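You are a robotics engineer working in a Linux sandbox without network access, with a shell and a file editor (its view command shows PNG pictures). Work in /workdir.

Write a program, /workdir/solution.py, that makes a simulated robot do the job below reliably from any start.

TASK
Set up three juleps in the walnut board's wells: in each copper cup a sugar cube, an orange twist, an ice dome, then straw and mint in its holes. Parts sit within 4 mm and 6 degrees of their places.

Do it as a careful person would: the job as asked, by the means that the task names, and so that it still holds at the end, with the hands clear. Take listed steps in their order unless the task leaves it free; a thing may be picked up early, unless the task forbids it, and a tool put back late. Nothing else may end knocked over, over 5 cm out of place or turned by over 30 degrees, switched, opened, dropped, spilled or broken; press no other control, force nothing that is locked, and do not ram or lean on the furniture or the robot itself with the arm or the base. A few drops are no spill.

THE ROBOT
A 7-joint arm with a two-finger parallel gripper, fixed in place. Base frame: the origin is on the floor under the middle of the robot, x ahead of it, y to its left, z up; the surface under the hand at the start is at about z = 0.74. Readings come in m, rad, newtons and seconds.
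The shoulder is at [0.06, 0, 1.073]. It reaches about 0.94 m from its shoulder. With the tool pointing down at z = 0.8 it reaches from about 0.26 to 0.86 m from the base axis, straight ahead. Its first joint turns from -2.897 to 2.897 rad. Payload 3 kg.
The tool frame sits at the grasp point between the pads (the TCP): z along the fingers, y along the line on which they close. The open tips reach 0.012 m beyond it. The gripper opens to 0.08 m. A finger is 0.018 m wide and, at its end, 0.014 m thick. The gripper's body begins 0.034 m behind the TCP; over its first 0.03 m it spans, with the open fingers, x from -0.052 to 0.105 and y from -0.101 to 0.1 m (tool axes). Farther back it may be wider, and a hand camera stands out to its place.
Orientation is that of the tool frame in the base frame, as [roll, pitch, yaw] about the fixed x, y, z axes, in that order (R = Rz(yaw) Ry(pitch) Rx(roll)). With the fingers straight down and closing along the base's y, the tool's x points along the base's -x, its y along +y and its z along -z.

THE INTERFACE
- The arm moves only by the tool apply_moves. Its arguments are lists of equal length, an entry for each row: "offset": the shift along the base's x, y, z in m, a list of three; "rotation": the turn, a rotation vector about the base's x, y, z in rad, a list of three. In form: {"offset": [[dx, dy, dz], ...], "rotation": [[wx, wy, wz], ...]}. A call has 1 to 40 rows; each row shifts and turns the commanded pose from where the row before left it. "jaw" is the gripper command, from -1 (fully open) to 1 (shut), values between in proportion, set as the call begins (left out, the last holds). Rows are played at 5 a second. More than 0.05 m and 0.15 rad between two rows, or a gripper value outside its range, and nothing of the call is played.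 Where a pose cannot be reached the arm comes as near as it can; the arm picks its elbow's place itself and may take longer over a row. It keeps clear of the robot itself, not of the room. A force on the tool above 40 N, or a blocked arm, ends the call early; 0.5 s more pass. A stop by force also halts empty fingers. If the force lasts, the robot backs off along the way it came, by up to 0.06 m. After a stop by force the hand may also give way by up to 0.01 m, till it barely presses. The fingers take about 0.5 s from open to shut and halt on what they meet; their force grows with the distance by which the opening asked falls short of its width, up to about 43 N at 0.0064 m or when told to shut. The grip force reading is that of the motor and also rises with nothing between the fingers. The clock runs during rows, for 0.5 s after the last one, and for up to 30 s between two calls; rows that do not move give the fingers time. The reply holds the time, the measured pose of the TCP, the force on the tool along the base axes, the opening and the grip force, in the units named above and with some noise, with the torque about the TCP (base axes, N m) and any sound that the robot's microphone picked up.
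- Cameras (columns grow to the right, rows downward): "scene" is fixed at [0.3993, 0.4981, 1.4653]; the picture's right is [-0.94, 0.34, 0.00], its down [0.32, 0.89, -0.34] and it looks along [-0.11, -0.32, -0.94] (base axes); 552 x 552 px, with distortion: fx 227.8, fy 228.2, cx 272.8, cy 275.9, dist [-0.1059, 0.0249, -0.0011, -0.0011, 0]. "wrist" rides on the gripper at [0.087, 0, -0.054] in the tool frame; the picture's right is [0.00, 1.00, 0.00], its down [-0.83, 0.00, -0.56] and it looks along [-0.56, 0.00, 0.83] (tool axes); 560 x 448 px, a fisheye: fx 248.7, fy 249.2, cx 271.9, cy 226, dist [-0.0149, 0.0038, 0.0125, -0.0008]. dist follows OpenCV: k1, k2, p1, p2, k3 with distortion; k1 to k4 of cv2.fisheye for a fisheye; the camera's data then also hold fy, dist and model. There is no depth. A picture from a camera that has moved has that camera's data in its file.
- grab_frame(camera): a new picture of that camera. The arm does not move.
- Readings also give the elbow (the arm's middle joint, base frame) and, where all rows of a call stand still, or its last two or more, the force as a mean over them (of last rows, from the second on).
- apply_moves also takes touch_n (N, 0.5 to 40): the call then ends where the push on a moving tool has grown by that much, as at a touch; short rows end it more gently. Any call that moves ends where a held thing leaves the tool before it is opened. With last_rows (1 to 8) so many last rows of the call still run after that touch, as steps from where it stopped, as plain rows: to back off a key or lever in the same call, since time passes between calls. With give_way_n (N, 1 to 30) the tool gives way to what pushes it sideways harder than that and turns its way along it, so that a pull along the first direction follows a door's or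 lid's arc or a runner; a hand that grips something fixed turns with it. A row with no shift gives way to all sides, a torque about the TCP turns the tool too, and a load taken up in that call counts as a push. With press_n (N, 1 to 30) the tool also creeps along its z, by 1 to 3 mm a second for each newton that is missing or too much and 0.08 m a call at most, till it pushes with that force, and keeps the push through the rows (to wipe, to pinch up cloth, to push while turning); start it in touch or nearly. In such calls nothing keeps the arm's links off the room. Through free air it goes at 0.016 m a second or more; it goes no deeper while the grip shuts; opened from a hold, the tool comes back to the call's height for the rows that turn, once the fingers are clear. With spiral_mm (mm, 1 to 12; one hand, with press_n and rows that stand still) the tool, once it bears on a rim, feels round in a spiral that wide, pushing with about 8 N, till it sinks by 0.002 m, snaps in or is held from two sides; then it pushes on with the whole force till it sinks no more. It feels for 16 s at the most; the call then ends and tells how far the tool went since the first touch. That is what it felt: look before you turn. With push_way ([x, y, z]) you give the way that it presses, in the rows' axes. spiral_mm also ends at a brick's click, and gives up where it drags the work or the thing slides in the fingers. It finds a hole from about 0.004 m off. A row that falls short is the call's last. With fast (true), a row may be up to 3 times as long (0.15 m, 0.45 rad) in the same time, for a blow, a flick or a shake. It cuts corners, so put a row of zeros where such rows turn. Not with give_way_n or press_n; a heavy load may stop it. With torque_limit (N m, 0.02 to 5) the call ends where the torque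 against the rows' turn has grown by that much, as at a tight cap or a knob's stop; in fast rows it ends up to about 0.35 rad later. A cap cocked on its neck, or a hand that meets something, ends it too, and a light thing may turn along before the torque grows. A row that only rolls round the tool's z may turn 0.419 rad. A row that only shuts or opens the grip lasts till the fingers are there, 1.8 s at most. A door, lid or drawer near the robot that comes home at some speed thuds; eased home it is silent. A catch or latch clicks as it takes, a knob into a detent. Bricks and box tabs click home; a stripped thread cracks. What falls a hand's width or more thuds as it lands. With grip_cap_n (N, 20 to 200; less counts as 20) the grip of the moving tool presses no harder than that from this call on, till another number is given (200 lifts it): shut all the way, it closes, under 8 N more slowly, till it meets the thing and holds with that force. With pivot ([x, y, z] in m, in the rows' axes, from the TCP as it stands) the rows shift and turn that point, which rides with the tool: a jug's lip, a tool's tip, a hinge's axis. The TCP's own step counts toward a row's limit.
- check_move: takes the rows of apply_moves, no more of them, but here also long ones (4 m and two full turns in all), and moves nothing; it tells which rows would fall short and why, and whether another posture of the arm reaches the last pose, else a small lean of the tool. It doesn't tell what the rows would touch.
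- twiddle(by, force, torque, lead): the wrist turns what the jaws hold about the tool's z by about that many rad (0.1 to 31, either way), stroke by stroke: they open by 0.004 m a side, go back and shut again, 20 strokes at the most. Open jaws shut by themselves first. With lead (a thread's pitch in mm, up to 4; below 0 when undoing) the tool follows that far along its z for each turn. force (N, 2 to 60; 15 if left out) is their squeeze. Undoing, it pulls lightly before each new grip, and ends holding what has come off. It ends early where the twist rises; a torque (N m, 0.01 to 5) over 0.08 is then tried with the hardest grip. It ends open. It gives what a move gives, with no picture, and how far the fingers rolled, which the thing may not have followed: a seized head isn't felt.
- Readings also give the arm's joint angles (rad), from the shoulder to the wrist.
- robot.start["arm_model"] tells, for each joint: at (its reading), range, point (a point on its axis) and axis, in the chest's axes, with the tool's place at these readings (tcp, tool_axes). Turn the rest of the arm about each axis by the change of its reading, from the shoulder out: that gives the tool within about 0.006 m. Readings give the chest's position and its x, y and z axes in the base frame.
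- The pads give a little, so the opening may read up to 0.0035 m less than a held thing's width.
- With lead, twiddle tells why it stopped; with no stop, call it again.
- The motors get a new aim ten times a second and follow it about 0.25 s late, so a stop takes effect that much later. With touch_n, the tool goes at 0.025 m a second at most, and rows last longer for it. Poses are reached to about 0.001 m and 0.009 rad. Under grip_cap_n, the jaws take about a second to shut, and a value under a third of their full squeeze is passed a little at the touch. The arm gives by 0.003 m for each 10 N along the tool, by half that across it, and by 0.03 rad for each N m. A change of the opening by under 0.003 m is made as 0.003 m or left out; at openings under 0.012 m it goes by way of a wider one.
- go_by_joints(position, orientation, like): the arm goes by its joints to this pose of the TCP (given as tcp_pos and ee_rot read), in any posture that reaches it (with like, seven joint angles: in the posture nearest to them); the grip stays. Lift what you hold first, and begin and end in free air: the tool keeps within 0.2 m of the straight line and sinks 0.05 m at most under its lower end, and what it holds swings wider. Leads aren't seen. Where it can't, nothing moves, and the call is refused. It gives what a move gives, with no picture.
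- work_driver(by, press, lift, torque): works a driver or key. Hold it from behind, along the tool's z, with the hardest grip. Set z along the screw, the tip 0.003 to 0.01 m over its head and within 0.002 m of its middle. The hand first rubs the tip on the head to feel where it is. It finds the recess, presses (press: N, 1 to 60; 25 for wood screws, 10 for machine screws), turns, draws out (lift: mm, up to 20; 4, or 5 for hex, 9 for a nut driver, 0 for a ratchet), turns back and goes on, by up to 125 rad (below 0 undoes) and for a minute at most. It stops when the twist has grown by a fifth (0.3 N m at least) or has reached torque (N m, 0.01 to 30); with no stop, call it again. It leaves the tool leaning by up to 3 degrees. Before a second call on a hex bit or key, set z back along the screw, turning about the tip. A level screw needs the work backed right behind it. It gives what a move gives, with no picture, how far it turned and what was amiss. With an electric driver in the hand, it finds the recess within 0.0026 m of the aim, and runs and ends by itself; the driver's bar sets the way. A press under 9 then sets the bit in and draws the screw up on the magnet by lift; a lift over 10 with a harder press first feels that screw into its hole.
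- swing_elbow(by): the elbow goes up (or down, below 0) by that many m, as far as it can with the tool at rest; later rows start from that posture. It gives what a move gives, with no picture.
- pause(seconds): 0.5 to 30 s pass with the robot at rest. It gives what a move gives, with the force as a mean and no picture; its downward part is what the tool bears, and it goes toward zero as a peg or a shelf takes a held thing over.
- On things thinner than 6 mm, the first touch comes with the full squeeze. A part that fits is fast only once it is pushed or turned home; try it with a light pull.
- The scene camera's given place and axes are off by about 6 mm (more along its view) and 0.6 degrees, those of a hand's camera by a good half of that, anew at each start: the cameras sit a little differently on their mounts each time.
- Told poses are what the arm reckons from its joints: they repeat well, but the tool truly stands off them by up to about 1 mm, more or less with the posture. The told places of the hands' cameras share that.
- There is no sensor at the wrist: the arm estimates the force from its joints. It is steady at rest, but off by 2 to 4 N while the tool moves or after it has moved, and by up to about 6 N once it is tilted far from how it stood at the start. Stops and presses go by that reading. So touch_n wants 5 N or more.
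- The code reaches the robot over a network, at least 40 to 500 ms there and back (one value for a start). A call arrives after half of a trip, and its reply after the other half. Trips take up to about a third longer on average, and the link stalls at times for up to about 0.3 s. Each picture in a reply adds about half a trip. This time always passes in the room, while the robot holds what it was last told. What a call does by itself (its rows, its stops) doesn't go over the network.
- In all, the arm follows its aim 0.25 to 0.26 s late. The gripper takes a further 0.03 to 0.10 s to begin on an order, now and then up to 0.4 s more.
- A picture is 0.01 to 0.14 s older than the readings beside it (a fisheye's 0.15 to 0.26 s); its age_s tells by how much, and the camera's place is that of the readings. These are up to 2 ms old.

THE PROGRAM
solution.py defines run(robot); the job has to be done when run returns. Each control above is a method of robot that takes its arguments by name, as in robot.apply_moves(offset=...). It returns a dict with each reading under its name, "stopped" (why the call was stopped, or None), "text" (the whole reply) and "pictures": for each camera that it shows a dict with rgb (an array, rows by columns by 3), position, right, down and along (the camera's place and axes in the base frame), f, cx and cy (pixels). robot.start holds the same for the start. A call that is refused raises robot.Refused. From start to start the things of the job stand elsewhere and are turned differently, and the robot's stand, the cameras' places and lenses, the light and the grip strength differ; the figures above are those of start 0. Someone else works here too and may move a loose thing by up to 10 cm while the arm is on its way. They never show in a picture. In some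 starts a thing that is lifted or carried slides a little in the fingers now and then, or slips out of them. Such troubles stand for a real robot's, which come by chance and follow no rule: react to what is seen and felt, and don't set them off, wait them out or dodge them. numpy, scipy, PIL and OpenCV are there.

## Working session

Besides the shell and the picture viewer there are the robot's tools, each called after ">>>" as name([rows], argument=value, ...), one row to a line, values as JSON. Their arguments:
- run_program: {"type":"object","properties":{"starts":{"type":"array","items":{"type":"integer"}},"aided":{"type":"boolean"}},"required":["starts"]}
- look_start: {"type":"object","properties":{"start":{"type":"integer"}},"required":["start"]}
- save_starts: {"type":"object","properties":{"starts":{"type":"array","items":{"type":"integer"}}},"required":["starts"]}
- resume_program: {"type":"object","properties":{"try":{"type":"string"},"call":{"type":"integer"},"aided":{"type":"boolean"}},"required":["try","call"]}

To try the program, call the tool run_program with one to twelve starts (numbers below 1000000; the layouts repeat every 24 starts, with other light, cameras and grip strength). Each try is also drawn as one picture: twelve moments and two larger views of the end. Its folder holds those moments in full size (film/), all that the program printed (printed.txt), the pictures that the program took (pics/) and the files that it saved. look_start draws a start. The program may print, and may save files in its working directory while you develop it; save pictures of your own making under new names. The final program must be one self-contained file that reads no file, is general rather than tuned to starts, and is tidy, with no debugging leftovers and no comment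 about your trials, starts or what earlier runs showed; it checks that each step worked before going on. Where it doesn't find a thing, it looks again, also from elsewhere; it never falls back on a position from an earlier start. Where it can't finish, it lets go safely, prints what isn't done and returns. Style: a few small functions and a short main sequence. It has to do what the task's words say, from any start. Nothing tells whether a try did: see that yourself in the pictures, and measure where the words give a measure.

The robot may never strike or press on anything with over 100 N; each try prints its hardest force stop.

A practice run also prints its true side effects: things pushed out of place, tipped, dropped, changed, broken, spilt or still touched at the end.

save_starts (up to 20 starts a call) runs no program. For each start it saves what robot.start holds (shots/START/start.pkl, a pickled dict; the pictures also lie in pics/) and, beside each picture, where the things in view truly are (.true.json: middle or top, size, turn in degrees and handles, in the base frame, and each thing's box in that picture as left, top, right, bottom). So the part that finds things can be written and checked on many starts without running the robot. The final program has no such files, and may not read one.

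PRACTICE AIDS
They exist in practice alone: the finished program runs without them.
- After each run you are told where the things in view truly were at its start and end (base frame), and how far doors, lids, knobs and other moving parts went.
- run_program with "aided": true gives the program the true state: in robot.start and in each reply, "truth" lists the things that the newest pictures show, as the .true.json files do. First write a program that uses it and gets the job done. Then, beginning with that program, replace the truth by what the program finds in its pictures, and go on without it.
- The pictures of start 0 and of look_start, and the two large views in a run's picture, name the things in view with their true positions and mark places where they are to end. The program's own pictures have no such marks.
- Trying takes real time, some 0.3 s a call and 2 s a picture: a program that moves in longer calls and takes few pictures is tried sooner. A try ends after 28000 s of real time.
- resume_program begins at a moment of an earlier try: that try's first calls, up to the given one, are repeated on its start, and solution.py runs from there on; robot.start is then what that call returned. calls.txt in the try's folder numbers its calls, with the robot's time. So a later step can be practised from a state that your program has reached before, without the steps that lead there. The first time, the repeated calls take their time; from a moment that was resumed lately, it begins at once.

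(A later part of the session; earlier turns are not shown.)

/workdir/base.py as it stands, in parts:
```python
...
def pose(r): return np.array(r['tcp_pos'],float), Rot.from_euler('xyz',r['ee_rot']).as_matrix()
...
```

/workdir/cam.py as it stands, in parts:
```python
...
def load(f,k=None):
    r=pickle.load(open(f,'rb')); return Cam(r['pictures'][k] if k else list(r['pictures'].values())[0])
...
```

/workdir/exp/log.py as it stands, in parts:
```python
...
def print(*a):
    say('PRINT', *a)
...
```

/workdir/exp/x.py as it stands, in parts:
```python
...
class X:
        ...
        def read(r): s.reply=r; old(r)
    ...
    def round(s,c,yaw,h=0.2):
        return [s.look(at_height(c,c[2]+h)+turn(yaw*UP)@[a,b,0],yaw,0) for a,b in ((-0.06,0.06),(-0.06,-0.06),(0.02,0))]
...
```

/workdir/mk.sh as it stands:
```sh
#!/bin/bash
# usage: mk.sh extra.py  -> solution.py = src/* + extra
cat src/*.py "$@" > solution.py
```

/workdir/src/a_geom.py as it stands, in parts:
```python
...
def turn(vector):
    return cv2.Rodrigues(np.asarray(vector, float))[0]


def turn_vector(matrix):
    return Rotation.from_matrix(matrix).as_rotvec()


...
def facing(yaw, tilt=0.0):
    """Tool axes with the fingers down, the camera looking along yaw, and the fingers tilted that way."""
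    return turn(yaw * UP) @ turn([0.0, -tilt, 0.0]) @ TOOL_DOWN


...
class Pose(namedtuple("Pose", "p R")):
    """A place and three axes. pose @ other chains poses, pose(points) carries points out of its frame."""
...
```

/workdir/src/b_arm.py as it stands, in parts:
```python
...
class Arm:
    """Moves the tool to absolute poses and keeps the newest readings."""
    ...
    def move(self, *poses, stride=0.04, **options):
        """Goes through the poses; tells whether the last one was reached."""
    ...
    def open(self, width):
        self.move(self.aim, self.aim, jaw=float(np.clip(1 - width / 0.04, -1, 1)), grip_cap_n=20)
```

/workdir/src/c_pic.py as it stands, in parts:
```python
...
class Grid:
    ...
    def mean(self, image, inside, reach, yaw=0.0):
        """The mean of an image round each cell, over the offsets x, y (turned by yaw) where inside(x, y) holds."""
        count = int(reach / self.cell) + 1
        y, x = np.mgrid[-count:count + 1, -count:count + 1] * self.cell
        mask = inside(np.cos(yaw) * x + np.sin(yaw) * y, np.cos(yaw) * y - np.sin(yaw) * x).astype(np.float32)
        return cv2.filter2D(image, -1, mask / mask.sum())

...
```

```bash
cd /workdir; head -34 runs/029_start48/printed.txt
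```

```text
zero     2.8 [0.2 0.5 0. ] [-0.6 -0.   1.4] [ 735  154  157 2122  -31  867   12]
zero     3.5 [0.1 0.5 0.1] [-0.6 -0.   1.4] [ 735  154  157 2122  -31  867   12]
zero     4.3 [0.2 0.5 0.1] [-0.6 -0.   1.4] [ 735  154  157 2122  -31  867   12]
zero     5.1 [0.2 0.4 0.1] [-0.6 -0.   1.4] [ 735  154  157 2122  -31  867   12]
zero     5.9 [0.2 0.4 0.1] [-0.6 -0.   1.4] [ 735  154  157 2122  -31  867   12]
zero     6.7 [0.2 0.5 0.1] [-0.6 -0.   1.4] [ 735  154  157 2122  -31  867   12]
zero     7.5 [0.2 0.5 0.1] [-0.6 -0.   1.4] [ 735  154  157 2122  -31  867   12]
zero     8.2 [0.2 0.5 0.1] [-0.6 -0.   1.4] [ 735  154  157 2122  -31  867   12]
pause    11.8 [0.2 0.4 0.1] [-0.6 -0.   1.4] [ 735  154  157 2122  -31  867   12]
pause    15.4 [0.2 0.5 0.1] [-0.6 -0.   1.4] [ 735  154  157 2122  -31  867   12]
pause    19.0 [0.2 0.5 0.1] [-0.6 -0.   1.4] [ 735  154  157 2122  -31  867   12]
zero     21.6 [0.2 0.5 0.1] [-0.6 -0.   1.4] [ 735  154  157 2122  -31  867   12]
zero     24.2 [0.2 0.5 0.1] [-0.6 -0.   1.4] [ 735  154  157 2122  -31  867   12]
jaw      28.0 [0.2 0.4 0.1] [-0.6 -0.   1.4] [ 735  154  157 2122  -31  867   12]
jaw      29.2 [0.2 0.5 0.1] [-0.6 -0.   1.4] [ 735  154  157 2122  -31  867   12]
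jaw      30.1 [0.2 0.5 0.1] [-0.6 -0.   1.4] [ 735  154  157 2122  -31  867   12]
jaw      31.5 [0.2 0.5 0.1] [-0.6 -0.   1.4] [ 735  154  157 2122  -31  867   12]
+1.5y    32.3 [0.2 0.5 0.1] [-0.6 -0.   1.4] [ 735  154  157 2122  -31  867   12]
+1.5y    33.1 [0.2 0.5 0.1] [-0.6 -0.   1.4] [ 735  154  157 2122  -31  867   12]
+1.5y    33.9 [0.2 0.5 0.1] [-0.6 -0.   1.4] [ 735  154  157 2122  -31  867   12]
+1.5y    34.7 [0.3 0.6 0.1] [0.6 8.  1.4] [ 737  159  157 2115  -33  880   14]
+1.5y    35.4 [0.2 0.5 0.1] [0.6 8.  1.4] [ 735  159  157 2115  -33  880   14]
+1.5y    36.2 [0.2 0.5 0.1] [0.6 8.  1.4] [ 735  159  157 2115  -33  880   14]
+1.5y    37.0 [0.2 0.5 0.1] [0.6 8.  1.4] [ 735  159  157 2115  -33  880   14]
+1.5y    37.8 [0.2 0.5 0.1] [0.6 8.  1.4] [ 735  159  157 2115  -33  880   14]
+1.5y    38.6 [0.2 0.5 0.1] [0.6 8.  1.4] [ 735  159  157 2115  -33  880   14]
+1.5y    39.4 [0.3 0.6 0.1] [ 1.6 19.   1.4] [ 737  162  157 2107  -35  892   14]
+1.5y    40.1 [0.3 0.6 0.1] [ 1.6 18.   0.4] [ 737  162  157 2107  -35  892   14]
+1.5y    40.9 [0.3 0.6 0.1] [ 1.6 18.   0.4] [ 737  162  157 2107  -35  892   14]
+1.5y    41.7 [0.3 0.6 0.1] [ 1.6 18.   0.4] [ 737  162  157 2107  -35  892   14]
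+1.5y    42.5 [0.3 0.6 0.1] [ 1.6 18.   0.4] [ 737  162  157 2107  -35  892   14]
-1.5y    43.3 [0.3 0.6 0.1] [ 1.6 18.   0.4] [ 737  162  157 2107  -35  892   14]
-1.5y    44.0 [0.3 0.6 0.1] [ 1.6 18.   0.4] [ 737  162  157 2107  -35  892   14]
-1.5y    44.8 [0.3 0.6 0.1] [ 1.6 18.   0.4] [ 737  162  157 2107  -35  892   14]
```

```bash
cd /workdir; cat > exp/l2.py <<'E'

def run(robot):
    import pickle
    np.set_printoptions(linewidth=200,suppress=True,precision=1)
    a=Arm(robot); P=Pose(np.array([0.415,0.437,0.98]),facing(0.9))
    a.move(P); cmd=[P.R]; out=[]
    def go(tag,*rot,off=None):
        for w in rot: cmd[0]=turn(w)@cmd[0]
        before=a.pose.R
        r=robot.apply_moves(offset=[[0,0,0]]*len(rot) if off is None else off,rotation=[list(map(float,w)) for w in rot]); a.read(r)
        print('%-5s'%tag,'row',np.array(rot[-1])*1e3,'made',turn_vector(a.pose.R@before.T)*1e3,'err',turn_vector(a.pose.R@cmd[0].T)*1e3,'p',(a.pose.p-P.p)*1e3)
        out.append((tag,rot,cmd[0],a.pose.R,r['text']))
    rng=np.random.default_rng(1)
    for ax,name in zip(np.eye(3),'xyz'):
        for d in (11,-13,15,-17,20,-23,26,-29,32,-22): go(name,ax*d*1e-3)
    for k in range(6):
        w=rng.uniform(-0.04,0.04,3); go('gen',w); go('gen',-w)
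    for k in range(6):
        w=rng.uniform(-0.04,0.04,3); go('two',w,-w)
    pickle.dump(out,open('out.pkl','wb')); print(out[-1][-1])
E
./mk.sh exp/l2.py
```

```text
(no output)
```

>>> run_program(starts=[48])

```text
start 48: the program ran to its end; ended at 42 s after 49 calls; force stops 0; side effects: none; picture: runs/030_start48/film.png
truly, at the start (base frame, m): walnut serving board middle [0.359, 0.505, 0.751], turned -45.0 degrees; copper julep cup middle [0.257, 0.393, 0.787], turned 1.0 degrees; white sugar cube middle [0.515, 0.318, 0.751], turned -47.0 degrees; orange twist middle [0.546, 0.284, 0.751], turned -53.0 degrees; crushed ice dome middle [0.389, 0.632, 0.784], turned -44.0 degrees; black paper straw middle [0.626, 0.495, 0.808], turned -40.0 degrees; mint stalk middle [0.386, 0.177, 0.749], turned 53.0 degrees; copper julep cup middle [0.07, 0.505, 0.787], turned -133.0 degrees; white sugar cube middle [0.549, 0.35, 0.751], turned -40.0 degrees; orange twist middle [0.581, 0.316, 0.751], turned -47.0 degrees; crushed ice dome middle [0.452, 0.571, 0.784], turned -44.0 degrees; black paper straw middle [0.664, 0.463, 0.808], turned -40.0 degrees; mint stalk middle [0.751, 0.5, 0.749], turned -64.0 degrees; copper julep cup middle [0.338, 0.747, 0.787], turned -44.0 degrees; white sugar cube middle [0.584, 0.382, 0.751], turned -33.0 degrees; orange twist middle [0.615, 0.348, 0.751], turned -41.0 degrees
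truly, at the end (base frame, m): walnut serving board middle [0.359, 0.505, 0.751], turned -45.0 degrees; copper julep cup middle [0.257, 0.393, 0.787], turned 1.0 degrees; white sugar cube middle [0.515, 0.318, 0.751], turned -47.0 degrees; orange twist middle [0.546, 0.284, 0.751], turned -53.0 degrees; crushed ice dome middle [0.389, 0.632, 0.784], turned -44.0 degrees; black paper straw middle [0.626, 0.495, 0.808], turned -40.0 degrees; mint stalk middle [0.386, 0.177, 0.749], turned 53.0 degrees; copper julep cup middle [0.07, 0.505, 0.787], turned -133.0 degrees; white sugar cube middle [0.549, 0.35, 0.751], turned -40.0 degrees; orange twist middle [0.581, 0.316, 0.751], turned -47.0 degrees; crushed ice dome middle [0.452, 0.571, 0.784], turned -44.0 degrees; black paper straw middle [0.664, 0.463, 0.808], turned -40.0 degrees; mint stalk middle [0.751, 0.5, 0.749], turned -64.0 degrees; copper julep cup middle [0.338, 0.747, 0.787], turned -44.0 degrees; white sugar cube middle [0.584, 0.382, 0.751], turned -33.0 degrees; orange twist middle [0.615, 0.348, 0.751], turned -41.0 degrees
 -23.] made [ -0.8   0.6 -25. ] err [-2.6  0.   0.6] p [-0.1  0.3 -0.1]
z     row [ 0.  0. 26.] made [ 0.  0. 26.] err [-2.6 -0.1  0.6] p [ 0.   0.3 -0.1]
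z     row [ -0.  -0. -29.] made [ -0.  -0. -33.] err [-2.6  0.  -3.4] p [ 0.4  0.5 -0.2]
z     row [ 0.  0. 32.] made [-0.  0. 34.] err [-2.6 -0.1 -1.4] p [ 0.4  0.5 -0.2]
z     row [ -0.  -0. -22.] made [  0.   0. -18.] err [-2.6 -0.   2.6] p [ 0.3  0.5 -0.2]
gen   row [  0.9  36.  -28.5] made [  4.6  32.6 -30.3] err [ 1.1 -3.4  0.8] p [0.5 0.7 0.1]
gen   row [ -0.9 -36.   28.5] made [  0.4 -32.6  26.2] err [ 2.6  0.  -1.4] p [-0.5  0.5  0. ]
gen   row [ 35.9 -15.1  -6.1] made [ 35.4 -11.8  -9.7] err [ 2.1  3.3 -4.9] p [ 0.5 -0.5  0.3]
gen   row [-35.9  15.1   6.1] made [-37.   13.1   9.8] err [ 1.   1.2 -1.4] p [ 0.5  0.  -0.1]
gen   row [26.2 -7.3  4. ] made [29.4 -8.   0.2] err [ 4.2  0.6 -5.2] p [ 0.6 -0.3  0.4]
gen   row [-26.2   7.3  -4. ] made [-32.3   7.6  -0.2] err [-1.9  0.8 -1.4] p [ 0.4 -0.1 -0.1]
gen   row [-37.8  20.3   3.1] made [-34.7  23.8   0.1] err [ 1.1  4.2 -4.5] p [0.6 0.6 0.4]
gen   row [ 37.8 -20.3  -3.1] made [ 36.3 -25.1  -0.1] err [-0.4 -0.5 -1.4] p [ 0.1 -0.1 -0.5]
gen   row [-13.6  23.1 -15.7] made [-15.7  21.9 -17.1] err [-2.5 -1.6 -2.7] p [0.7 0.1 0. ]
gen   row [ 13.6 -23.1  15.7] made [ 15.7 -21.9  19.1] err [-0.4 -0.5  0.6] p [ 0.2 -0.3 -0.2]
gen   row [ -3.7 -29.3  -7.8] made [ -6.9 -27.8  -9.2] err [-3.5  1.  -0.9] p [ 0.3  1.  -0.1]
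gen   row [ 3.7 29.3  7.8] made [ 6.2 27.   9.1] err [-1.  -1.2  0.6] p [ 0.   0.6 -0.4]
two   row [ 23.7  19.  -20. ] made [ 0.3 -2.8 -0. ] err [-0.7 -4.1  0.6] p [ 0.6  0.1 -0.2]
two   row [ 17.6   1.2 -38.5] made [-0.8  0.6  2. ] err [-1.4 -3.4  2.6] p [0.4 0.2 0. ]
two   row [-36.9 -18.   -3.3] made [-0.8  0.6 -2. ] err [-2.2 -2.8  0.6] p [-0.2  0.4  0.2]
two   row [ 17.8  27.1 -37.6] made [ 4.5  5.6 -4. ] err [ 2.2  2.8 -3.4] p [0.8 0.1 0.1]
two   row [-1.3 30.7 -9.9] made [-4.2 -2.   2. ] err [-1.9  0.8 -1.4] p [0.5 0.8 0. ]
two   row [-22.1  -9.  -33.4] made [ 5.3 -1.4  0. ] err [ 3.3 -0.6 -1.4] p [0.5 0.4 0.1]
time_s: 41.6
tcp_pos: [0.4155, 0.4374, 0.9801]
ee_rot: [3.14, 0.003, -2.243]
contact_force: [-1.3, -0.5, 0.3]
moment: [0.16, 0.13, 0.14]
grip_width: 0.08
finger_force: 0.1
joint angles: [0.717, 0.152, 0.173, 2.126, -0.031, 0.86, 0.01]
elbow: [0.1471, 0.0948, 1.373]
joints allow a turn about the tool's z of: [2.094, -3.665]
chest position: [-0.0, 0.0001, 1.0729]
chest axes: [[1.0, 0.0, 0.0], [0.0, 1.0, 0.0], [0.0, 0.0, 1.0]]
```

```bash
cd /workdir; head -36 runs/030_start48/printed.txt
```

```text
x     row [11.  0.  0.] made [16.2  2.7 -3. ] err [ 1.1  3.9 -1.3] p [-0.1  0.5 -0.1]
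x     row [-13.  -0.  -0.] made [-13.4  -2.4   2. ] err [0.7 1.6 0.6] p [0.2 0.4 0. ]
x     row [15.  0.  0.] made [13.4  2.4 -2. ] err [-0.9  3.9 -1.3] p [0.2 0.1 0.2]
x     row [-17.  -0.  -0.] made [-13.4  -2.4   2. ] err [2.7 1.6 0.6] p [ 0.3  0.3 -0.1]
x     row [20.  0.  0.] made [20.4 -3.2 -1.9] err [ 3.1 -1.7 -1.3] p [0.  0.3 0.3]
x     row [-23.  -0.  -0.] made [-28.7   0.9  -0.1] err [-2.6 -0.8 -1.4] p [ 0.1  0.  -0.1]
x     row [26.  0.  0.] made [28.7 -0.9  0.1] err [ 0.1 -1.6 -1.3] p [0.  0.1 0. ]
x     row [-29.  -0.  -0.] made [-27.8  -1.2  -0.1] err [ 1.4 -2.8 -1.4] p [-0.2 -0.1  0.1]
x     row [32.  0.  0.] made [32.9 -0.4  0.2] err [ 2.3 -3.2 -1.3] p [0.1 0.5 0.3]
x     row [-22.  -0.  -0.] made [-20.9   2.6   1.9] err [ 3.3 -0.6  0.6] p [ 0.   0.1 -0.3]
y     row [ 0. 11.  0.] made [-0.7 12.  -2. ] err [ 2.7  0.4 -1.4] p [ 0.3  0.2 -0.1]
y     row [ -0. -13.  -0.] made [  0.7 -12.    2. ] err [3.3 1.4 0.6] p [ 0.   0.  -0.1]
y     row [ 0. 15.  0.] made [-0.7 12.  -2. ] err [ 2.7 -1.6 -1.5] p [ 0.3  0.3 -0.1]
y     row [ -0. -17.  -0.] made [ -2.6 -16.1   0. ] err [ 0.1 -0.7 -1.4] p [ 0.2 -0.1 -0.2]
y     row [ 0. 20.  0.] made [ 2.9 19.7 -0. ] err [ 3.  -1.  -1.5] p [-0.2  0.5 -0.1]
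y     row [ -0. -23.  -0.] made [ -2.7 -21.1   0. ] err [ 0.3  0.9 -1.4] p [-0.5  0.2  0. ]
y     row [ 0. 26.  0.] made [ 0.1 25.8 -0.1] err [ 0.3  0.7 -1.5] p [0.4 0.1 0.1]
y     row [ -0. -29.  -0.] made [ -1.1 -28.7   0.1] err [-0.8  0.9 -1.4] p [-0.3  0.4  0.2]
y     row [ 0. 32.  0.] made [ 1.1 28.7  0.9] err [ 0.3 -2.3 -0.5] p [-0.2  0.5  0.4]
y     row [ -0. -22.  -0.] made [ -2.8 -19.7   1.1] err [-2.6 -0.   0.6] p [-0.1  0.3  0. ]
z     row [ 0.  0. 11.] made [-0.  0.  7.] err [-2.6 -0.  -3.4] p [0.  0.4 0. ]
z     row [ -0.  -0. -13.] made [ 0.  0. -9.] err [-2.6  0.   0.6] p [-0.1  0.4  0. ]
z     row [ 0.  0. 15.] made [-0. -0.  9.] err [-2.6 -0.  -5.4] p [-0.1  0.4 -0.1]
z     row [ -0.  -0. -17.] made [ 0.  0. -9.] err [-2.6  0.   2.6] p [-0.1  0.4 -0.1]
z     row [ 0.  0. 20.] made [ 0.8 -0.6 20. ] err [-1.8 -0.7  2.6] p [-0.1  0.4 -0.1]
z     row [ -0.  -0. -23.] made [ -0.8   0.6 -25. ] err [-2.6  0.   0.6] p [-0.1  0.3 -0.1]
z     row [ 0.  0. 26.] made [ 0.  0. 26.] err [-2.6 -0.1  0.6] p [ 0.   0.3 -0.1]
z     row [ -0.  -0. -29.] made [ -0.  -0. -33.] err [-2.6  0.  -3.4] p [ 0.4  0.5 -0.2]
z     row [ 0.  0. 32.] made [-0.  0. 34.] err [-2.6 -0.1 -1.4] p [ 0.4  0.5 -0.2]
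z     row [ -0.  -0. -22.] made [  0.   0. -18.] err [-2.6 -0.   2.6] p [ 0.3  0.5 -0.2]
gen   row [  0.9  36.  -28.5] made [  4.6  32.6 -30.3] err [ 1.1 -3.4  0.8] p [0.5 0.7 0.1]
gen   row [ -0.9 -36.   28.5] made [  0.4 -32.6  26.2] err [ 2.6  0.  -1.4] p [-0.5  0.5  0. ]
gen   row [ 35.9 -15.1  -6.1] made [ 35.4 -11.8  -9.7] err [ 2.1  3.3 -4.9] p [ 0.5 -0.5  0.3]
gen   row [-35.9  15.1   6.1] made [-37.   13.1   9.8] err [ 1.   1.2 -1.4] p [ 0.5  0.  -0.1]
gen   row [26.2 -7.3  4. ] made [29.4 -8.   0.2] err [ 4.2  0.6 -5.2] p [ 0.6 -0.3  0.4]
gen   row [-26.2   7.3  -4. ] made [-32.3   7.6  -0.2] err [-1.9  0.8 -1.4] p [ 0.4 -0.1 -0.1]
```

```bash
cd /workdir; cat > t16.py <<'E'
import pickle,numpy as np
from scipy.spatial.transform import Rotation as Ro
np.set_printoptions(linewidth=200,suppress=True,precision=2)
O=pickle.load(open('runs/030_start48/out.pkl','rb'))
def f(R):
    e=np.degrees(Ro.from_matrix(R).as_euler('xyz')); e[0]=(e[0]%360)-180
    return e
for tag,rot,C,M,t in O:
    print(tag,'cmd',f(C),'meas',f(M),' z',np.degrees(C[:2,2]),np.degrees(M[:2,2]))
E
python3 t16.py
```

```text
x cmd [  -0.39    0.49 -128.44] meas [  -0.61    0.4  -128.51]  z [0.   0.63] [-0.23  0.69]
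x cmd [   0.07   -0.09 -128.43] meas [  -0.02   -0.11 -128.4 ]  z [ 0.   -0.11] [-0.09 -0.08]
x cmd [  -0.46    0.58 -128.44] meas [  -0.61    0.4  -128.51]  z [0.   0.74] [-0.23  0.69]
x cmd [   0.14   -0.18 -128.43] meas [  -0.02   -0.11 -128.4 ]  z [ 0.   -0.23] [-0.09 -0.08]
x cmd [  -0.57    0.72 -128.44] meas [  -0.61    0.92 -128.51]  z [0.   0.92] [0.1 1.1]
x cmd [   0.25   -0.31 -128.43] meas [   0.38   -0.4  -128.51]  z [ 0.  -0.4] [ 0.05 -0.55]
x cmd [  -0.68    0.85 -128.44] meas [  -0.61    0.92 -128.51]  z [0.   1.09] [0.1 1.1]
x cmd [   0.36   -0.45 -128.44] meas [   0.44   -0.29 -128.51]  z [ 0.   -0.57] [ 0.16 -0.5 ]
x cmd [  -0.78    0.99 -128.44] meas [  -0.72    1.2  -128.51]  z [0.   1.26] [0.18 1.39]
x cmd [  -0.      0.   -128.43] meas [  -0.09    0.17 -128.4 ]  z [0. 0.] [0.04 0.19]
y cmd [  -0.49   -0.39 -128.43] meas [  -0.61   -0.29 -128.51]  z [-0.63  0.  ] [-0.65  0.15]
y cmd [   0.09    0.07 -128.43] meas [  -0.09    0.17 -128.4 ]  z [0.11 0.  ] [0.04 0.19]
y cmd [  -0.58   -0.46 -128.43] meas [  -0.61   -0.29 -128.51]  z [-0.74  0.  ] [-0.65  0.15]
y cmd [   0.18    0.14 -128.43] meas [   0.21    0.17 -128.51]  z [0.23 0.  ] [0.27 0.01]
y cmd [  -0.72   -0.57 -128.43] meas [  -0.78   -0.4  -128.51]  z [-0.92  0.  ] [-0.86  0.17]
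y cmd [   0.31    0.25 -128.43] meas [   0.26    0.23 -128.51]  z [0.4 0. ] [0.35 0.02]
y cmd [  -0.85   -0.68 -128.43] meas [  -0.89   -0.69 -128.51]  z [-1.09  0.  ] [-1.13  0.02]
y cmd [   0.45    0.36 -128.43] meas [   0.44    0.29 -128.51]  z [0.57 0.  ] [ 0.52 -0.05]
y cmd [  -0.99   -0.78 -128.43] meas [  -0.89   -0.69 -128.46]  z [-1.26  0.  ] [-1.13  0.02]
y cmd [   0.      0.   -128.43] meas [   0.09   -0.11 -128.4 ]  z [-0.  0.] [ 0.   -0.15]
z cmd [   0.     0.  -127.8] meas [   0.09   -0.11 -128.  ]  z [-0.  0.] [ 0.   -0.15]
z cmd [   0.      0.   -128.55] meas [   0.09   -0.11 -128.51]  z [-0.  0.] [ 0.   -0.15]
z cmd [   0.      0.   -127.69] meas [   0.09   -0.11 -128.  ]  z [-0.  0.] [ 0.   -0.15]
z cmd [   0.      0.   -128.66] meas [   0.09   -0.11 -128.51]  z [-0.  0.] [ 0.   -0.15]
z cmd [  -0.      0.   -127.52] meas [   0.09   -0.06 -127.37]  z [-0.  0.] [ 0.04 -0.1 ]
z cmd [   0.      0.   -128.83] meas [   0.09   -0.11 -128.8 ]  z [-0.  0.] [-0.   -0.15]
z cmd [   0.      0.   -127.35] meas [   0.09   -0.11 -127.31]  z [-0.  0.] [ 0.   -0.15]
z cmd [   0.      0.   -129.01] meas [   0.09   -0.11 -129.2 ]  z [-0.  0.] [-0.   -0.15]
z cmd [   0.      0.   -127.17] meas [   0.09   -0.11 -127.25]  z [-0.  0.] [ 0.   -0.15]
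z cmd [   0.      0.   -128.43] meas [   0.09   -0.11 -128.29]  z [-0.  0.] [ 0.   -0.15]
gen cmd [  -1.63   -1.26 -130.05] meas [  -1.52   -1.09 -130.  ]  z [-2.06  0.08] [-1.87  0.15]
gen cmd [   0.      0.   -128.43] meas [  -0.09    0.11 -128.51]  z [-0.  0.] [-0.    0.15]
gen cmd [  -0.61    2.15 -128.8 ] meas [  -0.84    2.12 -129.09]  z [0.87 2.05] [0.69 2.17]
gen cmd [   0.      0.   -128.43] meas [  -0.09    0.   -128.51]  z [-0.  0.] [-0.07  0.06]
gen cmd [  -0.6     1.44 -128.21] meas [  -0.78    1.6  -128.51]  z [0.41 1.5 ] [0.39 1.74]
gen cmd [   0.      0.   -128.43] meas [   0.03   -0.11 -128.51]  z [-0.  0.] [-0.04 -0.11]
gen cmd [   0.43   -2.42 -128.27] meas [   0.21   -2.52 -128.51]  z [-1.16 -2.17] [-1.41 -2.1 ]
gen cmd [   0.      0.   -128.43] meas [   0.03    0.   -128.51]  z [0. 0.] [ 0.03 -0.02]
gen cmd [  -0.54   -1.44 -129.33] meas [  -0.38   -1.49 -129.49]  z [-1.33 -0.77] [-1.24 -0.91]
gen cmd [   0.      0.   -128.43] meas [   0.03    0.   -128.4 ]  z [-0.  0.] [ 0.03 -0.02]
gen cmd [   1.44    0.88 -128.87] meas [   1.52    0.69 -128.92]  z [ 1.68 -0.22] [ 1.62 -0.42]
gen cmd [   0.      0.   -128.43] meas [   0.09    0.   -128.4 ]  z [-0.  0.] [ 0.07 -0.06]
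two cmd [   0.      0.   -128.43] meas [   0.21    0.11 -128.4 ]  z [-0.  0.] [ 0.23 -0.04]
two cmd [   0.      0.   -128.43] meas [   0.21    0.06 -128.29]  z [-0.  0.] [ 0.2  -0.08]
two cmd [   0.      0.   -128.43] meas [   0.21    0.   -128.4 ]  z [0. 0.] [ 0.16 -0.13]
two cmd [   0.      0.   -128.43] meas [  -0.21    0.   -128.63]  z [-0.  0.] [-0.16  0.13]
two cmd [   0.      0.   -128.43] meas [   0.03   -0.11 -128.51]  z [-0.  0.] [-0.04 -0.11]
two cmd [   0.      0.   -128.43] meas [  -0.09    0.17 -128.51]  z [-0. -0.] [0.04 0.19]
```

```bash
cd /workdir; cat > t16.py <<'E'
import pickle,numpy as np
from scipy.spatial.transform import Rotation as Ro
np.set_printoptions(linewidth=200,suppress=True,precision=2)
L=pickle.load(open('runs/028_start48/log.pkl','rb'))
F=L['frames']
C=[Ro.from_matrix(np.array([f['cam'][k] for k in ('right','down','along')]).T) for f in F]
T=[Ro.from_matrix(f['R']) for f in F]
rel=Ro.concatenate([t.inv()*c for t,c in zip(T,C)]); m=rel.mean()
d=(rel*m.inv()).as_rotvec()*1e3
print(m.as_matrix(), d.std(0), np.abs(d).max(0)); print(np.round(m.as_matrix(),5).tolist()); print(F[50]['cam']['right'].tolist(),F[50]['cam']['position'].tolist())
for f,c,t in zip(F,C,T):
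    if f['load'] or f['tag'].startswith('take'):
        e=np.degrees((c*m.inv()).as_euler('xyz')); e[0]=e[0]%360-180
        g=np.degrees(t.as_euler('xyz')); g[0]=g[0]%360-180
        if f['call']<660: print(f['call'],f['tag'],f['load'],e,g)
E
python3 t16.py
```

```text
[[-0.   -0.83 -0.56]
 [ 1.   -0.    0.  ]
 [-0.   -0.56  0.83]] [1.3  1.16 0.67] [3.22 3.19 2.17]
[[-0.00019, -0.82734, -0.5617], [1.0, -0.00053, 0.00045], [-0.00067, -0.5617, 0.82734]]
[-0.2712, 0.932, 0.2404] [0.3409, 0.7123, 0.9873]
128 take None [ -0.34  -0.28 179.85] [ -0.26  -0.29 179.79]
136 put copper cup [  0.01   0.17 179.89] [  0.02   0.17 179.91]
139 put copper cup [ -0.11   0.18 134.33] [ -0.09   0.17 134.3 ]
145 put copper cup [  0.26   0.27 134.35] [  0.15   0.34 134.3 ]
170 take None [  -0.1    -0.01 -165.02] [  -0.02    0.   -165.01]
182 put copper cup [  -0.1     0.   -165.02] [  -0.02    0.   -165.01]
185 put copper cup [ -0.07  -0.13 134.44] [ -0.09  -0.11 134.42]
194 put copper cup [ -0.07  -0.11 134.45] [ -0.09  -0.11 134.47]
219 take None [  -0.08    0.19 -150.  ] [  -0.02    0.23 -150.  ]
229 put copper cup [  -0.27   -0.39 -149.87] [  -0.21   -0.4  -149.89]
232 put copper cup [ -0.19  -0.49 134.76] [ -0.21  -0.4  134.82]
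239 put copper cup [ -0.25  -0.51 134.26] [ -0.32  -0.4  134.3 ]
264 take None [  -0.06   -0.15 -129.78] [  -0.03   -0.17 -129.77]
271 put sugar cube [  -0.1    -0.16 -130.25] [   0.02   -0.17 -130.29]
274 put sugar cube [   0.24   -0.41 -135.49] [   0.32   -0.52 -135.5 ]
308 put sugar cube [  -0.26    0.21 -135.42] [  -0.21    0.11 -135.39]
333 take None [  0.14  -0.18 -47.39] [  0.09  -0.29 -47.38]
340 put sugar cube [  0.     0.32 -47.41] [ -0.03   0.17 -47.38]
343 put sugar cube [  0.33   0.29 -45.36] [  0.26   0.11 -45.38]
374 put sugar cube [  0.09   0.17 -45.81] [  0.09   0.   -45.78]
399 take None [   0.1    -0.12 -122.39] [   0.21   -0.23 -122.44]
411 put sugar cube [   0.09   -0.12 -122.38] [   0.21   -0.23 -122.38]
414 put sugar cube [  -0.03   -0.32 -135.36] [   0.02   -0.4  -135.39]
446 put sugar cube [   0.03   -0.21 -135.74] [   0.09   -0.29 -135.73]
471 take None [  0.23  -0.27 126.12] [  0.21  -0.17 126.11]
483 put orange twist [ -0.48  -0.27 126.02] [ -0.49  -0.17 125.99]
486 put orange twist [  0.05  -0.44 134.47] [  0.02  -0.4  134.47]
520 put orange twist [  0.19  -0.07 134.35] [  0.21   0.   134.3 ]
545 take None [ -0.01   0.16 -44.85] [ -0.09   0.   -44.92]
553 put orange twist [  0.14   0.11 -45.31] [  0.09   0.   -45.32]
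556 put orange twist [ -0.07  -0.19 134.32] [ -0.09  -0.11 134.3 ]
580 put orange twist [ -0.02  -0.04 134.38] [ -0.09   0.   134.42]
605 take None [ -0.04  -0.49 141.  ] [ -0.09  -0.4  141.  ]
617 put orange twist [  0.54  -0.14 141.19] [  0.49  -0.11 141.23]
620 put orange twist [  0.1   -0.27 134.49] [  0.09  -0.23 134.53]
646 put orange twist [  0.02  -0.07 134.18] [ -0.03   0.   134.19]
```

```bash
cd /workdir; cat > exp/l2.py <<'E'

def run(robot):
    import pickle,time
    np.set_printoptions(linewidth=200,suppress=True,precision=1)
    a=Arm(robot); P=Pose(np.array([0.415,0.437,0.98]),facing(0.9))
    a.move(P); cmd=[P.R]; out=[]
    CAM=Rotation.from_matrix([[-0.00019, -0.82734, -0.5617], [1.0, -0.00053, 0.00045], [-0.00067, -0.5617, 0.82734]]).as_matrix()
    def fine():
        f=robot.grab_frame(camera='wrist')['pictures']['wrist']
        return Rotation.from_matrix(np.array([f['right'],f['down'],f['along']]).T).as_matrix()@CAM.T
    now=[fine()]
    def go(tag,*rot,off=None):
        for w in rot: cmd[0]=turn(w)@cmd[0]
        before=now[0]
        r=robot.apply_moves(offset=[[0,0,0]]*len(rot) if off is None else off,rotation=[list(map(float,w)) for w in rot]); a.read(r)
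        now[0]=fine(); made=turn_vector(now[0]@before.T)
        print('%-3s'%tag,'row',np.array(rot[-1])*1e3,'made',made*1e3,'tool',made@before*1e3,'err',turn_vector(now[0]@cmd[0].T)*1e3,'ee',turn_vector(a.pose.R@now[0].T)*1e3)
        out.append((tag,rot,cmd[0],now[0],a.pose.R))
    rng=np.random.default_rng(1); t=time.time()
    go('0',np.zeros(3)); go('0',np.zeros(3))
    for ax,name in zip(np.eye(3),'xyz'):
        for d in (11,-13,15,-17,20,-23,26,-19): go(name,ax*d*1e-3)
    for k in range(5):
        w=rng.uniform(-0.04,0.04,3); go('gen',w); go('gen',-w)
    pickle.dump(out,open('out.pkl','wb')); print(time.time()-t)
E
./mk.sh exp/l2.py
```

```text
(no output)
```

>>> run_program(starts=[48])

```text
start 48: the program ran to its end; ended at 35 s after 74 calls; force stops 0; side effects: none; picture: runs/031_start48/film.png
truly, at the start (base frame, m): walnut serving board middle [0.359, 0.505, 0.751], turned -45.0 degrees; copper julep cup middle [0.257, 0.393, 0.787], turned 1.0 degrees; white sugar cube middle [0.515, 0.318, 0.751], turned -47.0 degrees; orange twist middle [0.546, 0.284, 0.751], turned -53.0 degrees; crushed ice dome middle [0.389, 0.632, 0.784], turned -44.0 degrees; black paper straw middle [0.626, 0.495, 0.808], turned -40.0 degrees; mint stalk middle [0.386, 0.177, 0.749], turned 53.0 degrees; copper julep cup middle [0.07, 0.505, 0.787], turned -133.0 degrees; white sugar cube middle [0.549, 0.35, 0.751], turned -40.0 degrees; orange twist middle [0.581, 0.316, 0.751], turned -47.0 degrees; crushed ice dome middle [0.452, 0.571, 0.784], turned -44.0 degrees; black paper straw middle [0.664, 0.463, 0.808], turned -40.0 degrees; mint stalk middle [0.751, 0.5, 0.749], turned -64.0 degrees; copper julep cup middle [0.338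, 0.747, 0.787], turned -44.0 degrees; white sugar cube middle [0.584, 0.382, 0.751], turned -33.0 degrees; orange twist middle [0.615, 0.348, 0.751], turned -41.0 degrees
truly, at the end (base frame, m): walnut serving board middle [0.359, 0.505, 0.751], turned -45.0 degrees; copper julep cup middle [0.257, 0.393, 0.787], turned 1.0 degrees; white sugar cube middle [0.515, 0.318, 0.751], turned -47.0 degrees; orange twist middle [0.546, 0.284, 0.751], turned -53.0 degrees; crushed ice dome middle [0.389, 0.632, 0.784], turned -44.0 degrees; black paper straw middle [0.626, 0.495, 0.808], turned -40.0 degrees; mint stalk middle [0.386, 0.177, 0.749], turned 53.0 degrees; copper julep cup middle [0.07, 0.505, 0.787], turned -133.0 degrees; white sugar cube middle [0.549, 0.35, 0.751], turned -40.0 degrees; orange twist middle [0.581, 0.316, 0.751], turned -47.0 degrees; crushed ice dome middle [0.452, 0.571, 0.784], turned -44.0 degrees; black paper straw middle [0.664, 0.463, 0.808], turned -40.0 degrees; mint stalk middle [0.751, 0.5, 0.749], turned -64.0 degrees; copper julep cup middle [0.338, 0.747, 0.787], turned -44.0 degrees; white sugar cube middle [0.584, 0.382, 0.751], turned -33.0 degrees; orange twist middle [0.615, 0.348, 0.751], turned -41.0 degrees
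 [ 4.3 15.6 -0.9] tool [-14.9   6.4   0.9] err [ 3.3  0.7 -4.7] ee [-1.2  0.3  0.2]
y   row [ -0. -23.  -0.] made [ -2.6 -20.    1.1] tool [ 17.3 -10.5  -1.1] err [ 0.7  3.7 -3.6] ee [-1.4 -0.8  1.2]
y   row [ 0. 26.  0.] made [ 3.2 19.5 -0.9] tool [-17.2   9.7   0.9] err [ 3.8 -2.8 -4.6] ee [-2.5  0.   0.1]
y   row [ -0. -19.  -0.] made [  1.8 -12.3   0.5] tool [ 8.5 -9.  -0.5] err [ 5.7  4.  -4. ] ee [-2.8 -0.4 -0.4]
z   row [ 0.  0. 11.] made [-3.5 -5.1 15.1] tool [  6.2  -0.4 -15.1] err [ 2.2 -1.1  0.1] ee [-0.9 -0.4  0.5]
z   row [ -0.  -0. -13.] made [ -0.3   0.5 -15.5] tool [-0.2  0.5 15.5] err [ 1.9 -0.7 -2.4] ee [-0.7 -1.   0. ]
z   row [ 0.  0. 15.] made [ 0.2 -0.2 17.8] tool [ -0.   -0.3 -17.8] err [ 2.1 -0.9  0.4] ee [-0.8 -0.7 -0.8]
z   row [ -0.  -0. -17.] made [  0.2   0.2 -17.8] tool [-0.2 -0.  17.8] err [ 2.3 -0.7 -0.4] ee [-0.3 -0.1  0. ]
z   row [ 0.  0. 20.] made [-0.3  0.  18.2] tool [  0.1   0.3 -18.2] err [ 2.  -0.6 -2.3] ee [-2.4  0.2 -1.1]
z   row [ -0.  -0. -23.] made [  0.1  -0.4 -17.9] tool [ 0.3 -0.3 17.9] err [ 2.1 -1.1  2.8] ee [-2.4  0.6 -0.2]
z   row [ 0.  0. 26.] made [-0.5  0.1 21.4] tool [  0.2   0.4 -21.4] err [ 1.6 -1.  -1.8] ee [-1.4  1.3  0.4]
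z   row [ -0.  -0. -19.] made [  0.2   0.3 -18.5] tool [-0.3  0.  18.5] err [ 1.8 -0.7 -1.3] ee [-1.4  1.2 -0.1]
gen row [  0.9  36.  -28.5] made [ -1.   39.2 -23.3] tool [-29.9  25.2  23.4] err [-0.1  2.4  3.8] ee [-1.4  0.3 -0.1]
gen row [ -0.9 -36.   28.5] made [ -0.  -35.   24.8] tool [ 27.4 -21.6 -24.8] err [0.6 3.5 0.1] ee [-2.  -0.4  0.5]
gen row [ 35.9 -15.1  -6.1] made [ 39.2 -15.1  -9.6] tool [-12.5 -40.1   9.5] err [ 4.   3.5 -3.2] ee [-1.2  0.7 -0.7]
gen row [-35.9  15.1   6.1] made [-37.9  13.    7.8] tool [13.5 37.8 -7.7] err [ 1.9  1.3 -1.7] ee [-0.9 -0.1  0.2]
gen row [26.2 -7.3  4. ] made [25.3 -8.6  5.5] tool [ -9.1 -25.1  -5.6] err [ 1.   0.1 -0.1] ee [-1.8  0.6  0.8]
gen row [-26.2   7.3  -4. ] made [-27.5   6.8  -0.2] tool [11.7 25.9  0.2] err [-0.3 -0.3  3.7] ee [-2.2  0.3  0.9]
gen row [-37.8  20.3   3.1] made [-31.1  21.1  -0.4] tool [ 2.7 37.5  0.4] err [6.4 0.6 0.1] ee [-1.8 -1.6  0.5]
gen row [ 37.8 -20.3  -3.1] made [ 29.3 -19.3  -8.9] tool [ -3.3 -34.9   8.9] err [-2.1  1.7 -5.6] ee [-2.  -0.4  1.2]
gen row [-13.6  23.1 -15.7] made [-10.3  16.8  -8.5] tool [-6.6 18.6  8.5] err [ 1.1 -4.6  1.6] ee [-1.9  0.4 -1.3]
gen row [ 13.6 -23.1  15.7] made [ 14.2 -19.5  15.7] tool [  6.5 -23.2 -15.7] err [ 1.7 -1.1  1.6] ee [-2.7 -0.1 -1. ]
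32.040712118148804
```

```bash
cd /workdir; head -24 runs/031_start48/printed.txt
```

```text
0   row [0. 0. 0.] made [ 2.5 -0.9 -3.8] tool [-0.8 -2.5  3.8] err [ 2.2 -0.  -3.7] ee [-2.4 -0.3 -0.7]
0   row [0. 0. 0.] made [-0. -0.  0.] tool [ 0. -0. -0.] err [ 2.2 -0.1 -3.7] ee [-2.4 -0.3 -0.7]
x   row [11.  0.  0.] made [12.6  3.1 -0.9] tool [-10.2  -7.9   0.9] err [ 3.8  3.  -4.6] ee [-1.1 -0.3  0.2]
x   row [-13.  -0.  -0.] made [-13.   -3.4   0.9] tool [10.8  8.1 -0.9] err [ 3.7 -0.4 -3.7] ee [-2.   0.1  0.3]
x   row [15.  0.  0.] made [12.9  2.7 -1.1] tool [-10.2  -8.4   1.1] err [ 1.7  2.4 -4.8] ee [-1.   0.3  0.5]
x   row [-17.  -0.  -0.] made [-12.6  -2.7   0.7] tool [10.   8.2 -0.7] err [ 6.  -0.3 -4.1] ee [-2.3  0.  -0.3]
x   row [20.  0.  0.] made [12.7  2.1 -0.8] tool [-9.6 -8.6  0.8] err [-1.2  1.9 -4.9] ee [-1.1  0.8  0.6]
x   row [-23.  -0.  -0.] made [-20.2   2.4   1. ] tool [10.8 17.3 -0.9] err [ 1.5  4.1 -4. ] ee [-1.  -1.  -1.4]
x   row [26.  0.  0.] made [24.9 -5.2 -0.6] tool [-11.5 -22.8   0.5] err [ 0.5 -1.  -4.6] ee [-1.9  0.6  0.2]
x   row [-19.  -0.  -0.] made [-20.4   1.9   0.7] tool [11.3 17.2 -0.7] err [-1.   0.8 -3.8] ee [-1.6 -0.8 -0.6]
y   row [ 0. 11.  0.] made [ 5.3  7.5 -0.7] tool [-9.2  0.5  0.6] err [ 4.3 -2.6 -4.5] ee [-1.3  0.2 -0.9]
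y   row [ -0. -13.  -0.] made [-5.1 -7.7  0.5] tool [ 9.2 -0.8 -0.5] err [-0.7  2.7 -4. ] ee [-1.8 -0.7 -0.4]
y   row [ 0. 15.  0.] made [ 5.1  7.9 -0.6] tool [-9.4  1.   0.6] err [ 4.3 -4.4 -4.6] ee [-2.1  0.6  0.2]
y   row [ -0. -17.  -0.] made [-5.3 -7.5  0.8] tool [ 9.2 -0.5 -0.7] err [-0.9  5.1 -3.8] ee [-1.6 -1.1  1.4]
y   row [ 0. 20.  0.] made [ 4.3 15.6 -0.9] tool [-14.9   6.4   0.9] err [ 3.3  0.7 -4.7] ee [-1.2  0.3  0.2]
y   row [ -0. -23.  -0.] made [ -2.6 -20.    1.1] tool [ 17.3 -10.5  -1.1] err [ 0.7  3.7 -3.6] ee [-1.4 -0.8  1.2]
y   row [ 0. 26.  0.] made [ 3.2 19.5 -0.9] tool [-17.2   9.7   0.9] err [ 3.8 -2.8 -4.6] ee [-2.5  0.   0.1]
y   row [ -0. -19.  -0.] made [  1.8 -12.3   0.5] tool [ 8.5 -9.  -0.5] err [ 5.7  4.  -4. ] ee [-2.8 -0.4 -0.4]
z   row [ 0.  0. 11.] made [-3.5 -5.1 15.1] tool [  6.2  -0.4 -15.1] err [ 2.2 -1.1  0.1] ee [-0.9 -0.4  0.5]
z   row [ -0.  -0. -13.] made [ -0.3   0.5 -15.5] tool [-0.2  0.5 15.5] err [ 1.9 -0.7 -2.4] ee [-0.7 -1.   0. ]
z   row [ 0.  0. 15.] made [ 0.2 -0.2 17.8] tool [ -0.   -0.3 -17.8] err [ 2.1 -0.9  0.4] ee [-0.8 -0.7 -0.8]
z   row [ -0.  -0. -17.] made [  0.2   0.2 -17.8] tool [-0.2 -0.  17.8] err [ 2.3 -0.7 -0.4] ee [-0.3 -0.1  0. ]
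z   row [ 0.  0. 20.] made [-0.3  0.  18.2] tool [  0.1   0.3 -18.2] err [ 2.  -0.6 -2.3] ee [-2.4  0.2 -1.1]
z   row [ -0.  -0. -23.] made [  0.1  -0.4 -17.9] tool [ 0.3 -0.3 17.9] err [ 2.1 -1.1  2.8] ee [-2.4  0.6 -0.2]
```

```bash
cd /workdir; cat > exp/l2.py <<'E'

def run(robot):
    import pickle,time
    np.set_printoptions(linewidth=200,suppress=True,precision=1)
    a=Arm(robot); P=Pose(np.array([0.415,0.437,0.98]),facing(0.9))
    a.move(P); cmd=[P.R]; out=[]
    CAM=Rotation.from_matrix([[-0.00019, -0.82734, -0.5617], [1.0, -0.00053, 0.00045], [-0.00067, -0.5617, 0.82734]]).as_matrix()
    def fine():
        f=robot.grab_frame(camera='wrist')['pictures']['wrist']
        return Rotation.from_matrix(np.array([f['right'],f['down'],f['along']]).T).as_matrix()@CAM.T
    def show(tag,r,R):
        a.read(r); now=fine()
        print('%-6s'%tag,'t %.1f'%r['time_s'],'cmd',turn_vector(P.R.T@R)*1e3,'got',turn_vector(P.R.T@now)*1e3,'ee',turn_vector(P.R.T@a.pose.R)*1e3,'p',(a.pose.p-P.p)*1e3)
    r=robot.pause(seconds=0.5); show('start',r,P.R)
    for w in [(0,0,0),(0,2,0),(0,4,0),(0,6,0),(2,6,0),(4,6,0),(4,3,0),(0,0,0),(-1,0,0),(-2,0,0),(30,30,0),(0,0,0)]:
        R=P.R@turn(np.array(w)*1e-3)
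        try: r=robot.go_by_joints(position=P.p.tolist(),orientation=Rotation.from_matrix(R).as_euler('xyz').tolist(),like=r['joint angles']); show('joints',r,R)
        except robot.Refused as e: print(e)
    print(r['text'][:200])
    for name,opt in (('fast',dict(fast=True)),('pivot',dict(pivot=[0,0,-0.05])),('give',dict(give_way_n=20)),('touch',dict(touch_n=20)),('torque',dict(torque_limit=3))):
        for k in range(4):
            w=P.R@[0,0.002,0]; R=turn(w)@R
            r=robot.apply_moves(offset=[[0,0,0]],rotation=[w.tolist()],**opt); show(name,r,R)
E
./mk.sh exp/l2.py
```

```text
(no output)
```

>>> run_program(starts=[48])

```text
start 48: the program ran to its end; ended at 33 s after 67 calls; force stops 0; side effects: none; picture: runs/032_start48/film.png
truly, at the start (base frame, m): walnut serving board middle [0.359, 0.505, 0.751], turned -45.0 degrees; copper julep cup middle [0.257, 0.393, 0.787], turned 1.0 degrees; white sugar cube middle [0.515, 0.318, 0.751], turned -47.0 degrees; orange twist middle [0.546, 0.284, 0.751], turned -53.0 degrees; crushed ice dome middle [0.389, 0.632, 0.784], turned -44.0 degrees; black paper straw middle [0.626, 0.495, 0.808], turned -40.0 degrees; mint stalk middle [0.386, 0.177, 0.749], turned 53.0 degrees; copper julep cup middle [0.07, 0.505, 0.787], turned -133.0 degrees; white sugar cube middle [0.549, 0.35, 0.751], turned -40.0 degrees; orange twist middle [0.581, 0.316, 0.751], turned -47.0 degrees; crushed ice dome middle [0.452, 0.571, 0.784], turned -44.0 degrees; black paper straw middle [0.664, 0.463, 0.808], turned -40.0 degrees; mint stalk middle [0.751, 0.5, 0.749], turned -64.0 degrees; copper julep cup middle [0.338, 0.747, 0.787], turned -44.0 degrees; white sugar cube middle [0.584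, 0.382, 0.751], turned -33.0 degrees; orange twist middle [0.615, 0.348, 0.751], turned -41.0 degrees
truly, at the end (base frame, m): walnut serving board middle [0.359, 0.505, 0.751], turned -45.0 degrees; copper julep cup middle [0.257, 0.393, 0.787], turned 1.0 degrees; white sugar cube middle [0.515, 0.318, 0.751], turned -47.0 degrees; orange twist middle [0.546, 0.284, 0.751], turned -53.0 degrees; crushed ice dome middle [0.389, 0.632, 0.784], turned -44.0 degrees; black paper straw middle [0.626, 0.495, 0.808], turned -40.0 degrees; mint stalk middle [0.386, 0.177, 0.749], turned 53.0 degrees; copper julep cup middle [0.07, 0.505, 0.787], turned -133.0 degrees; white sugar cube middle [0.549, 0.35, 0.751], turned -40.0 degrees; orange twist middle [0.581, 0.316, 0.751], turned -47.0 degrees; crushed ice dome middle [0.452, 0.571, 0.784], turned -44.0 degrees; black paper straw middle [0.664, 0.463, 0.808], turned -40.0 degrees; mint stalk middle [0.751, 0.5, 0.749], turned -64.0 degrees; copper julep cup middle [0.338, 0.747, 0.787], turned -44.0 degrees; white sugar cube middle [0.584, 0.382, 0.751], turned -33.0 degrees; orange twist middle [0.615, 0.348, 0.751], turned -41.0 degrees
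4] p [0.2 0.4 0.1]
joints t 9.5 cmd [ 4.  3. -0.] got [-1.4 -0.8  1.5] ee [-0.6 -0.   1.4] p [0.2 0.5 0.1]
joints t 10.4 cmd [0. 0. 0.] got [-1.4 -0.8  1.5] ee [-0.6 -0.   1.4] p [0.2 0.5 0.1]
joints t 11.4 cmd [-1. -0.  0.] got [-1.4 -0.8  1.5] ee [-0.6 -0.   1.4] p [0.2 0.5 0.1]
joints t 12.3 cmd [-2. -0.  0.] got [-1.4 -0.8  1.5] ee [-0.6 -0.   1.4] p [0.2 0.5 0.1]
joints t 13.3 cmd [30. 30.  0.] got [25.5 28.9  1.8] ee [26.5 29.   3. ] p [ 0.3 -0.2  0. ]
joints t 14.2 cmd [0. 0. 0.] got [ 1.1 -0.9  1.2] ee [1.6 0.  1.4] p [-0.4 -0.3  0. ]
time_s: 14.2
tcp_pos: [0.4146, 0.4367, 0.98]
ee_rot: [-3.14, 0.0, -2.243]
contact_force: [-1.9, -0.9, -1.3]
moment: [0.09, -0.05, 0.04]
grip_width: 0.08
finger_force: 0.0
joint angles: [0.735, 0.152, 
fast   t 15.2 cmd [-0.  2. -0.] got [ 1.2 -0.8  1.5] ee [1.6 0.  1.4] p [-0.3 -0.3  0. ]
fast   t 16.3 cmd [-0.  4. -0.] got [ 1.3 -0.8  1.5] ee [1.6 0.  1.4] p [-0.3 -0.3  0. ]
fast   t 17.2 cmd [-0.  6. -0.] got [ 1.3 -0.8  1.5] ee [1.6 0.  1.4] p [-0.3 -0.3  0. ]
fast   t 18.3 cmd [-0.  8. -0.] got [2.1 7.8 1. ] ee [3.6 9.  1.4] p [0.  0.  0.1]
pivot  t 19.2 cmd [-0. 10. -0.] got [2.1 8.  1.1] ee [3.6 9.  1.4] p [ 0.  -0.1  0. ]
pivot  t 20.1 cmd [-0. 12. -0.] got [2.1 7.9 1.2] ee [3.6 9.  1.4] p [ 0.  -0.1  0. ]
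pivot  t 21.0 cmd [ 0. 14. -0.] got [2.2 8.  1.1] ee [3.6 9.  1.4] p [ 0.  -0.1  0. ]
pivot  t 21.9 cmd [ 0. 16. -0.] got [ 3.  16.7  1.1] ee [ 3.6 18.   1.4] p [0. 0. 0.]
give   t 22.8 cmd [ 0. 18.  0.] got [ 3.  16.5  1.1] ee [ 3.6 18.   1.4] p [0. 0. 0.]
give   t 23.8 cmd [ 0. 20.  0.] got [ 3.  16.6  1.1] ee [ 3.6 18.   1.4] p [0. 0. 0.]
give   t 24.7 cmd [ 0. 22.  0.] got [ 3.  16.6  1.1] ee [ 3.6 18.   1.4] p [0. 0. 0.]
give   t 25.6 cmd [ 0. 24.  0.] got [ 3.  16.6  1.1] ee [ 3.6 18.   1.4] p [0. 0. 0.]
touch  t 26.5 cmd [ 0. 26.  0.] got [-5.3 26.3  1.2] ee [-3.6 28.   1.5] p [0.1 0.1 0. ]
touch  t 27.4 cmd [ 0. 28.  0.] got [-5.3 26.4  1.1] ee [-3.6 28.   1.5] p [0.4 0.2 0.3]
touch  t 28.3 cmd [ 0. 30.  0.] got [-5.3 26.4  1.2] ee [-3.6 28.   1.5] p [0.4 0.2 0.3]
touch  t 29.5 cmd [ 0. 32.  0.] got [-5.3 26.4  1.2] ee [-3.6 28.   1.5] p [0.4 0.2 0.3]
torque t 30.4 cmd [ 0. 34.  0.] got [-3.9 35.3  0.8] ee [-3.6 37.   0.5] p [0.4 0.2 0.2]
torque t 31.3 cmd [ 0. 36.  0.] got [-4.  34.9  0.9] ee [-3.6 37.   0.5] p [0.4 0.2 0.3]
torque t 32.2 cmd [ 0. 38.  0.] got [-4.  34.9  0.9] ee [-3.6 37.   0.5] p [0.4 0.2 0.3]
torque t 33.1 cmd [ 0. 40.  0.] got [-4.  34.9  0.9] ee [-3.6 37.   0.5] p [0.4 0.2 0.3]
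```

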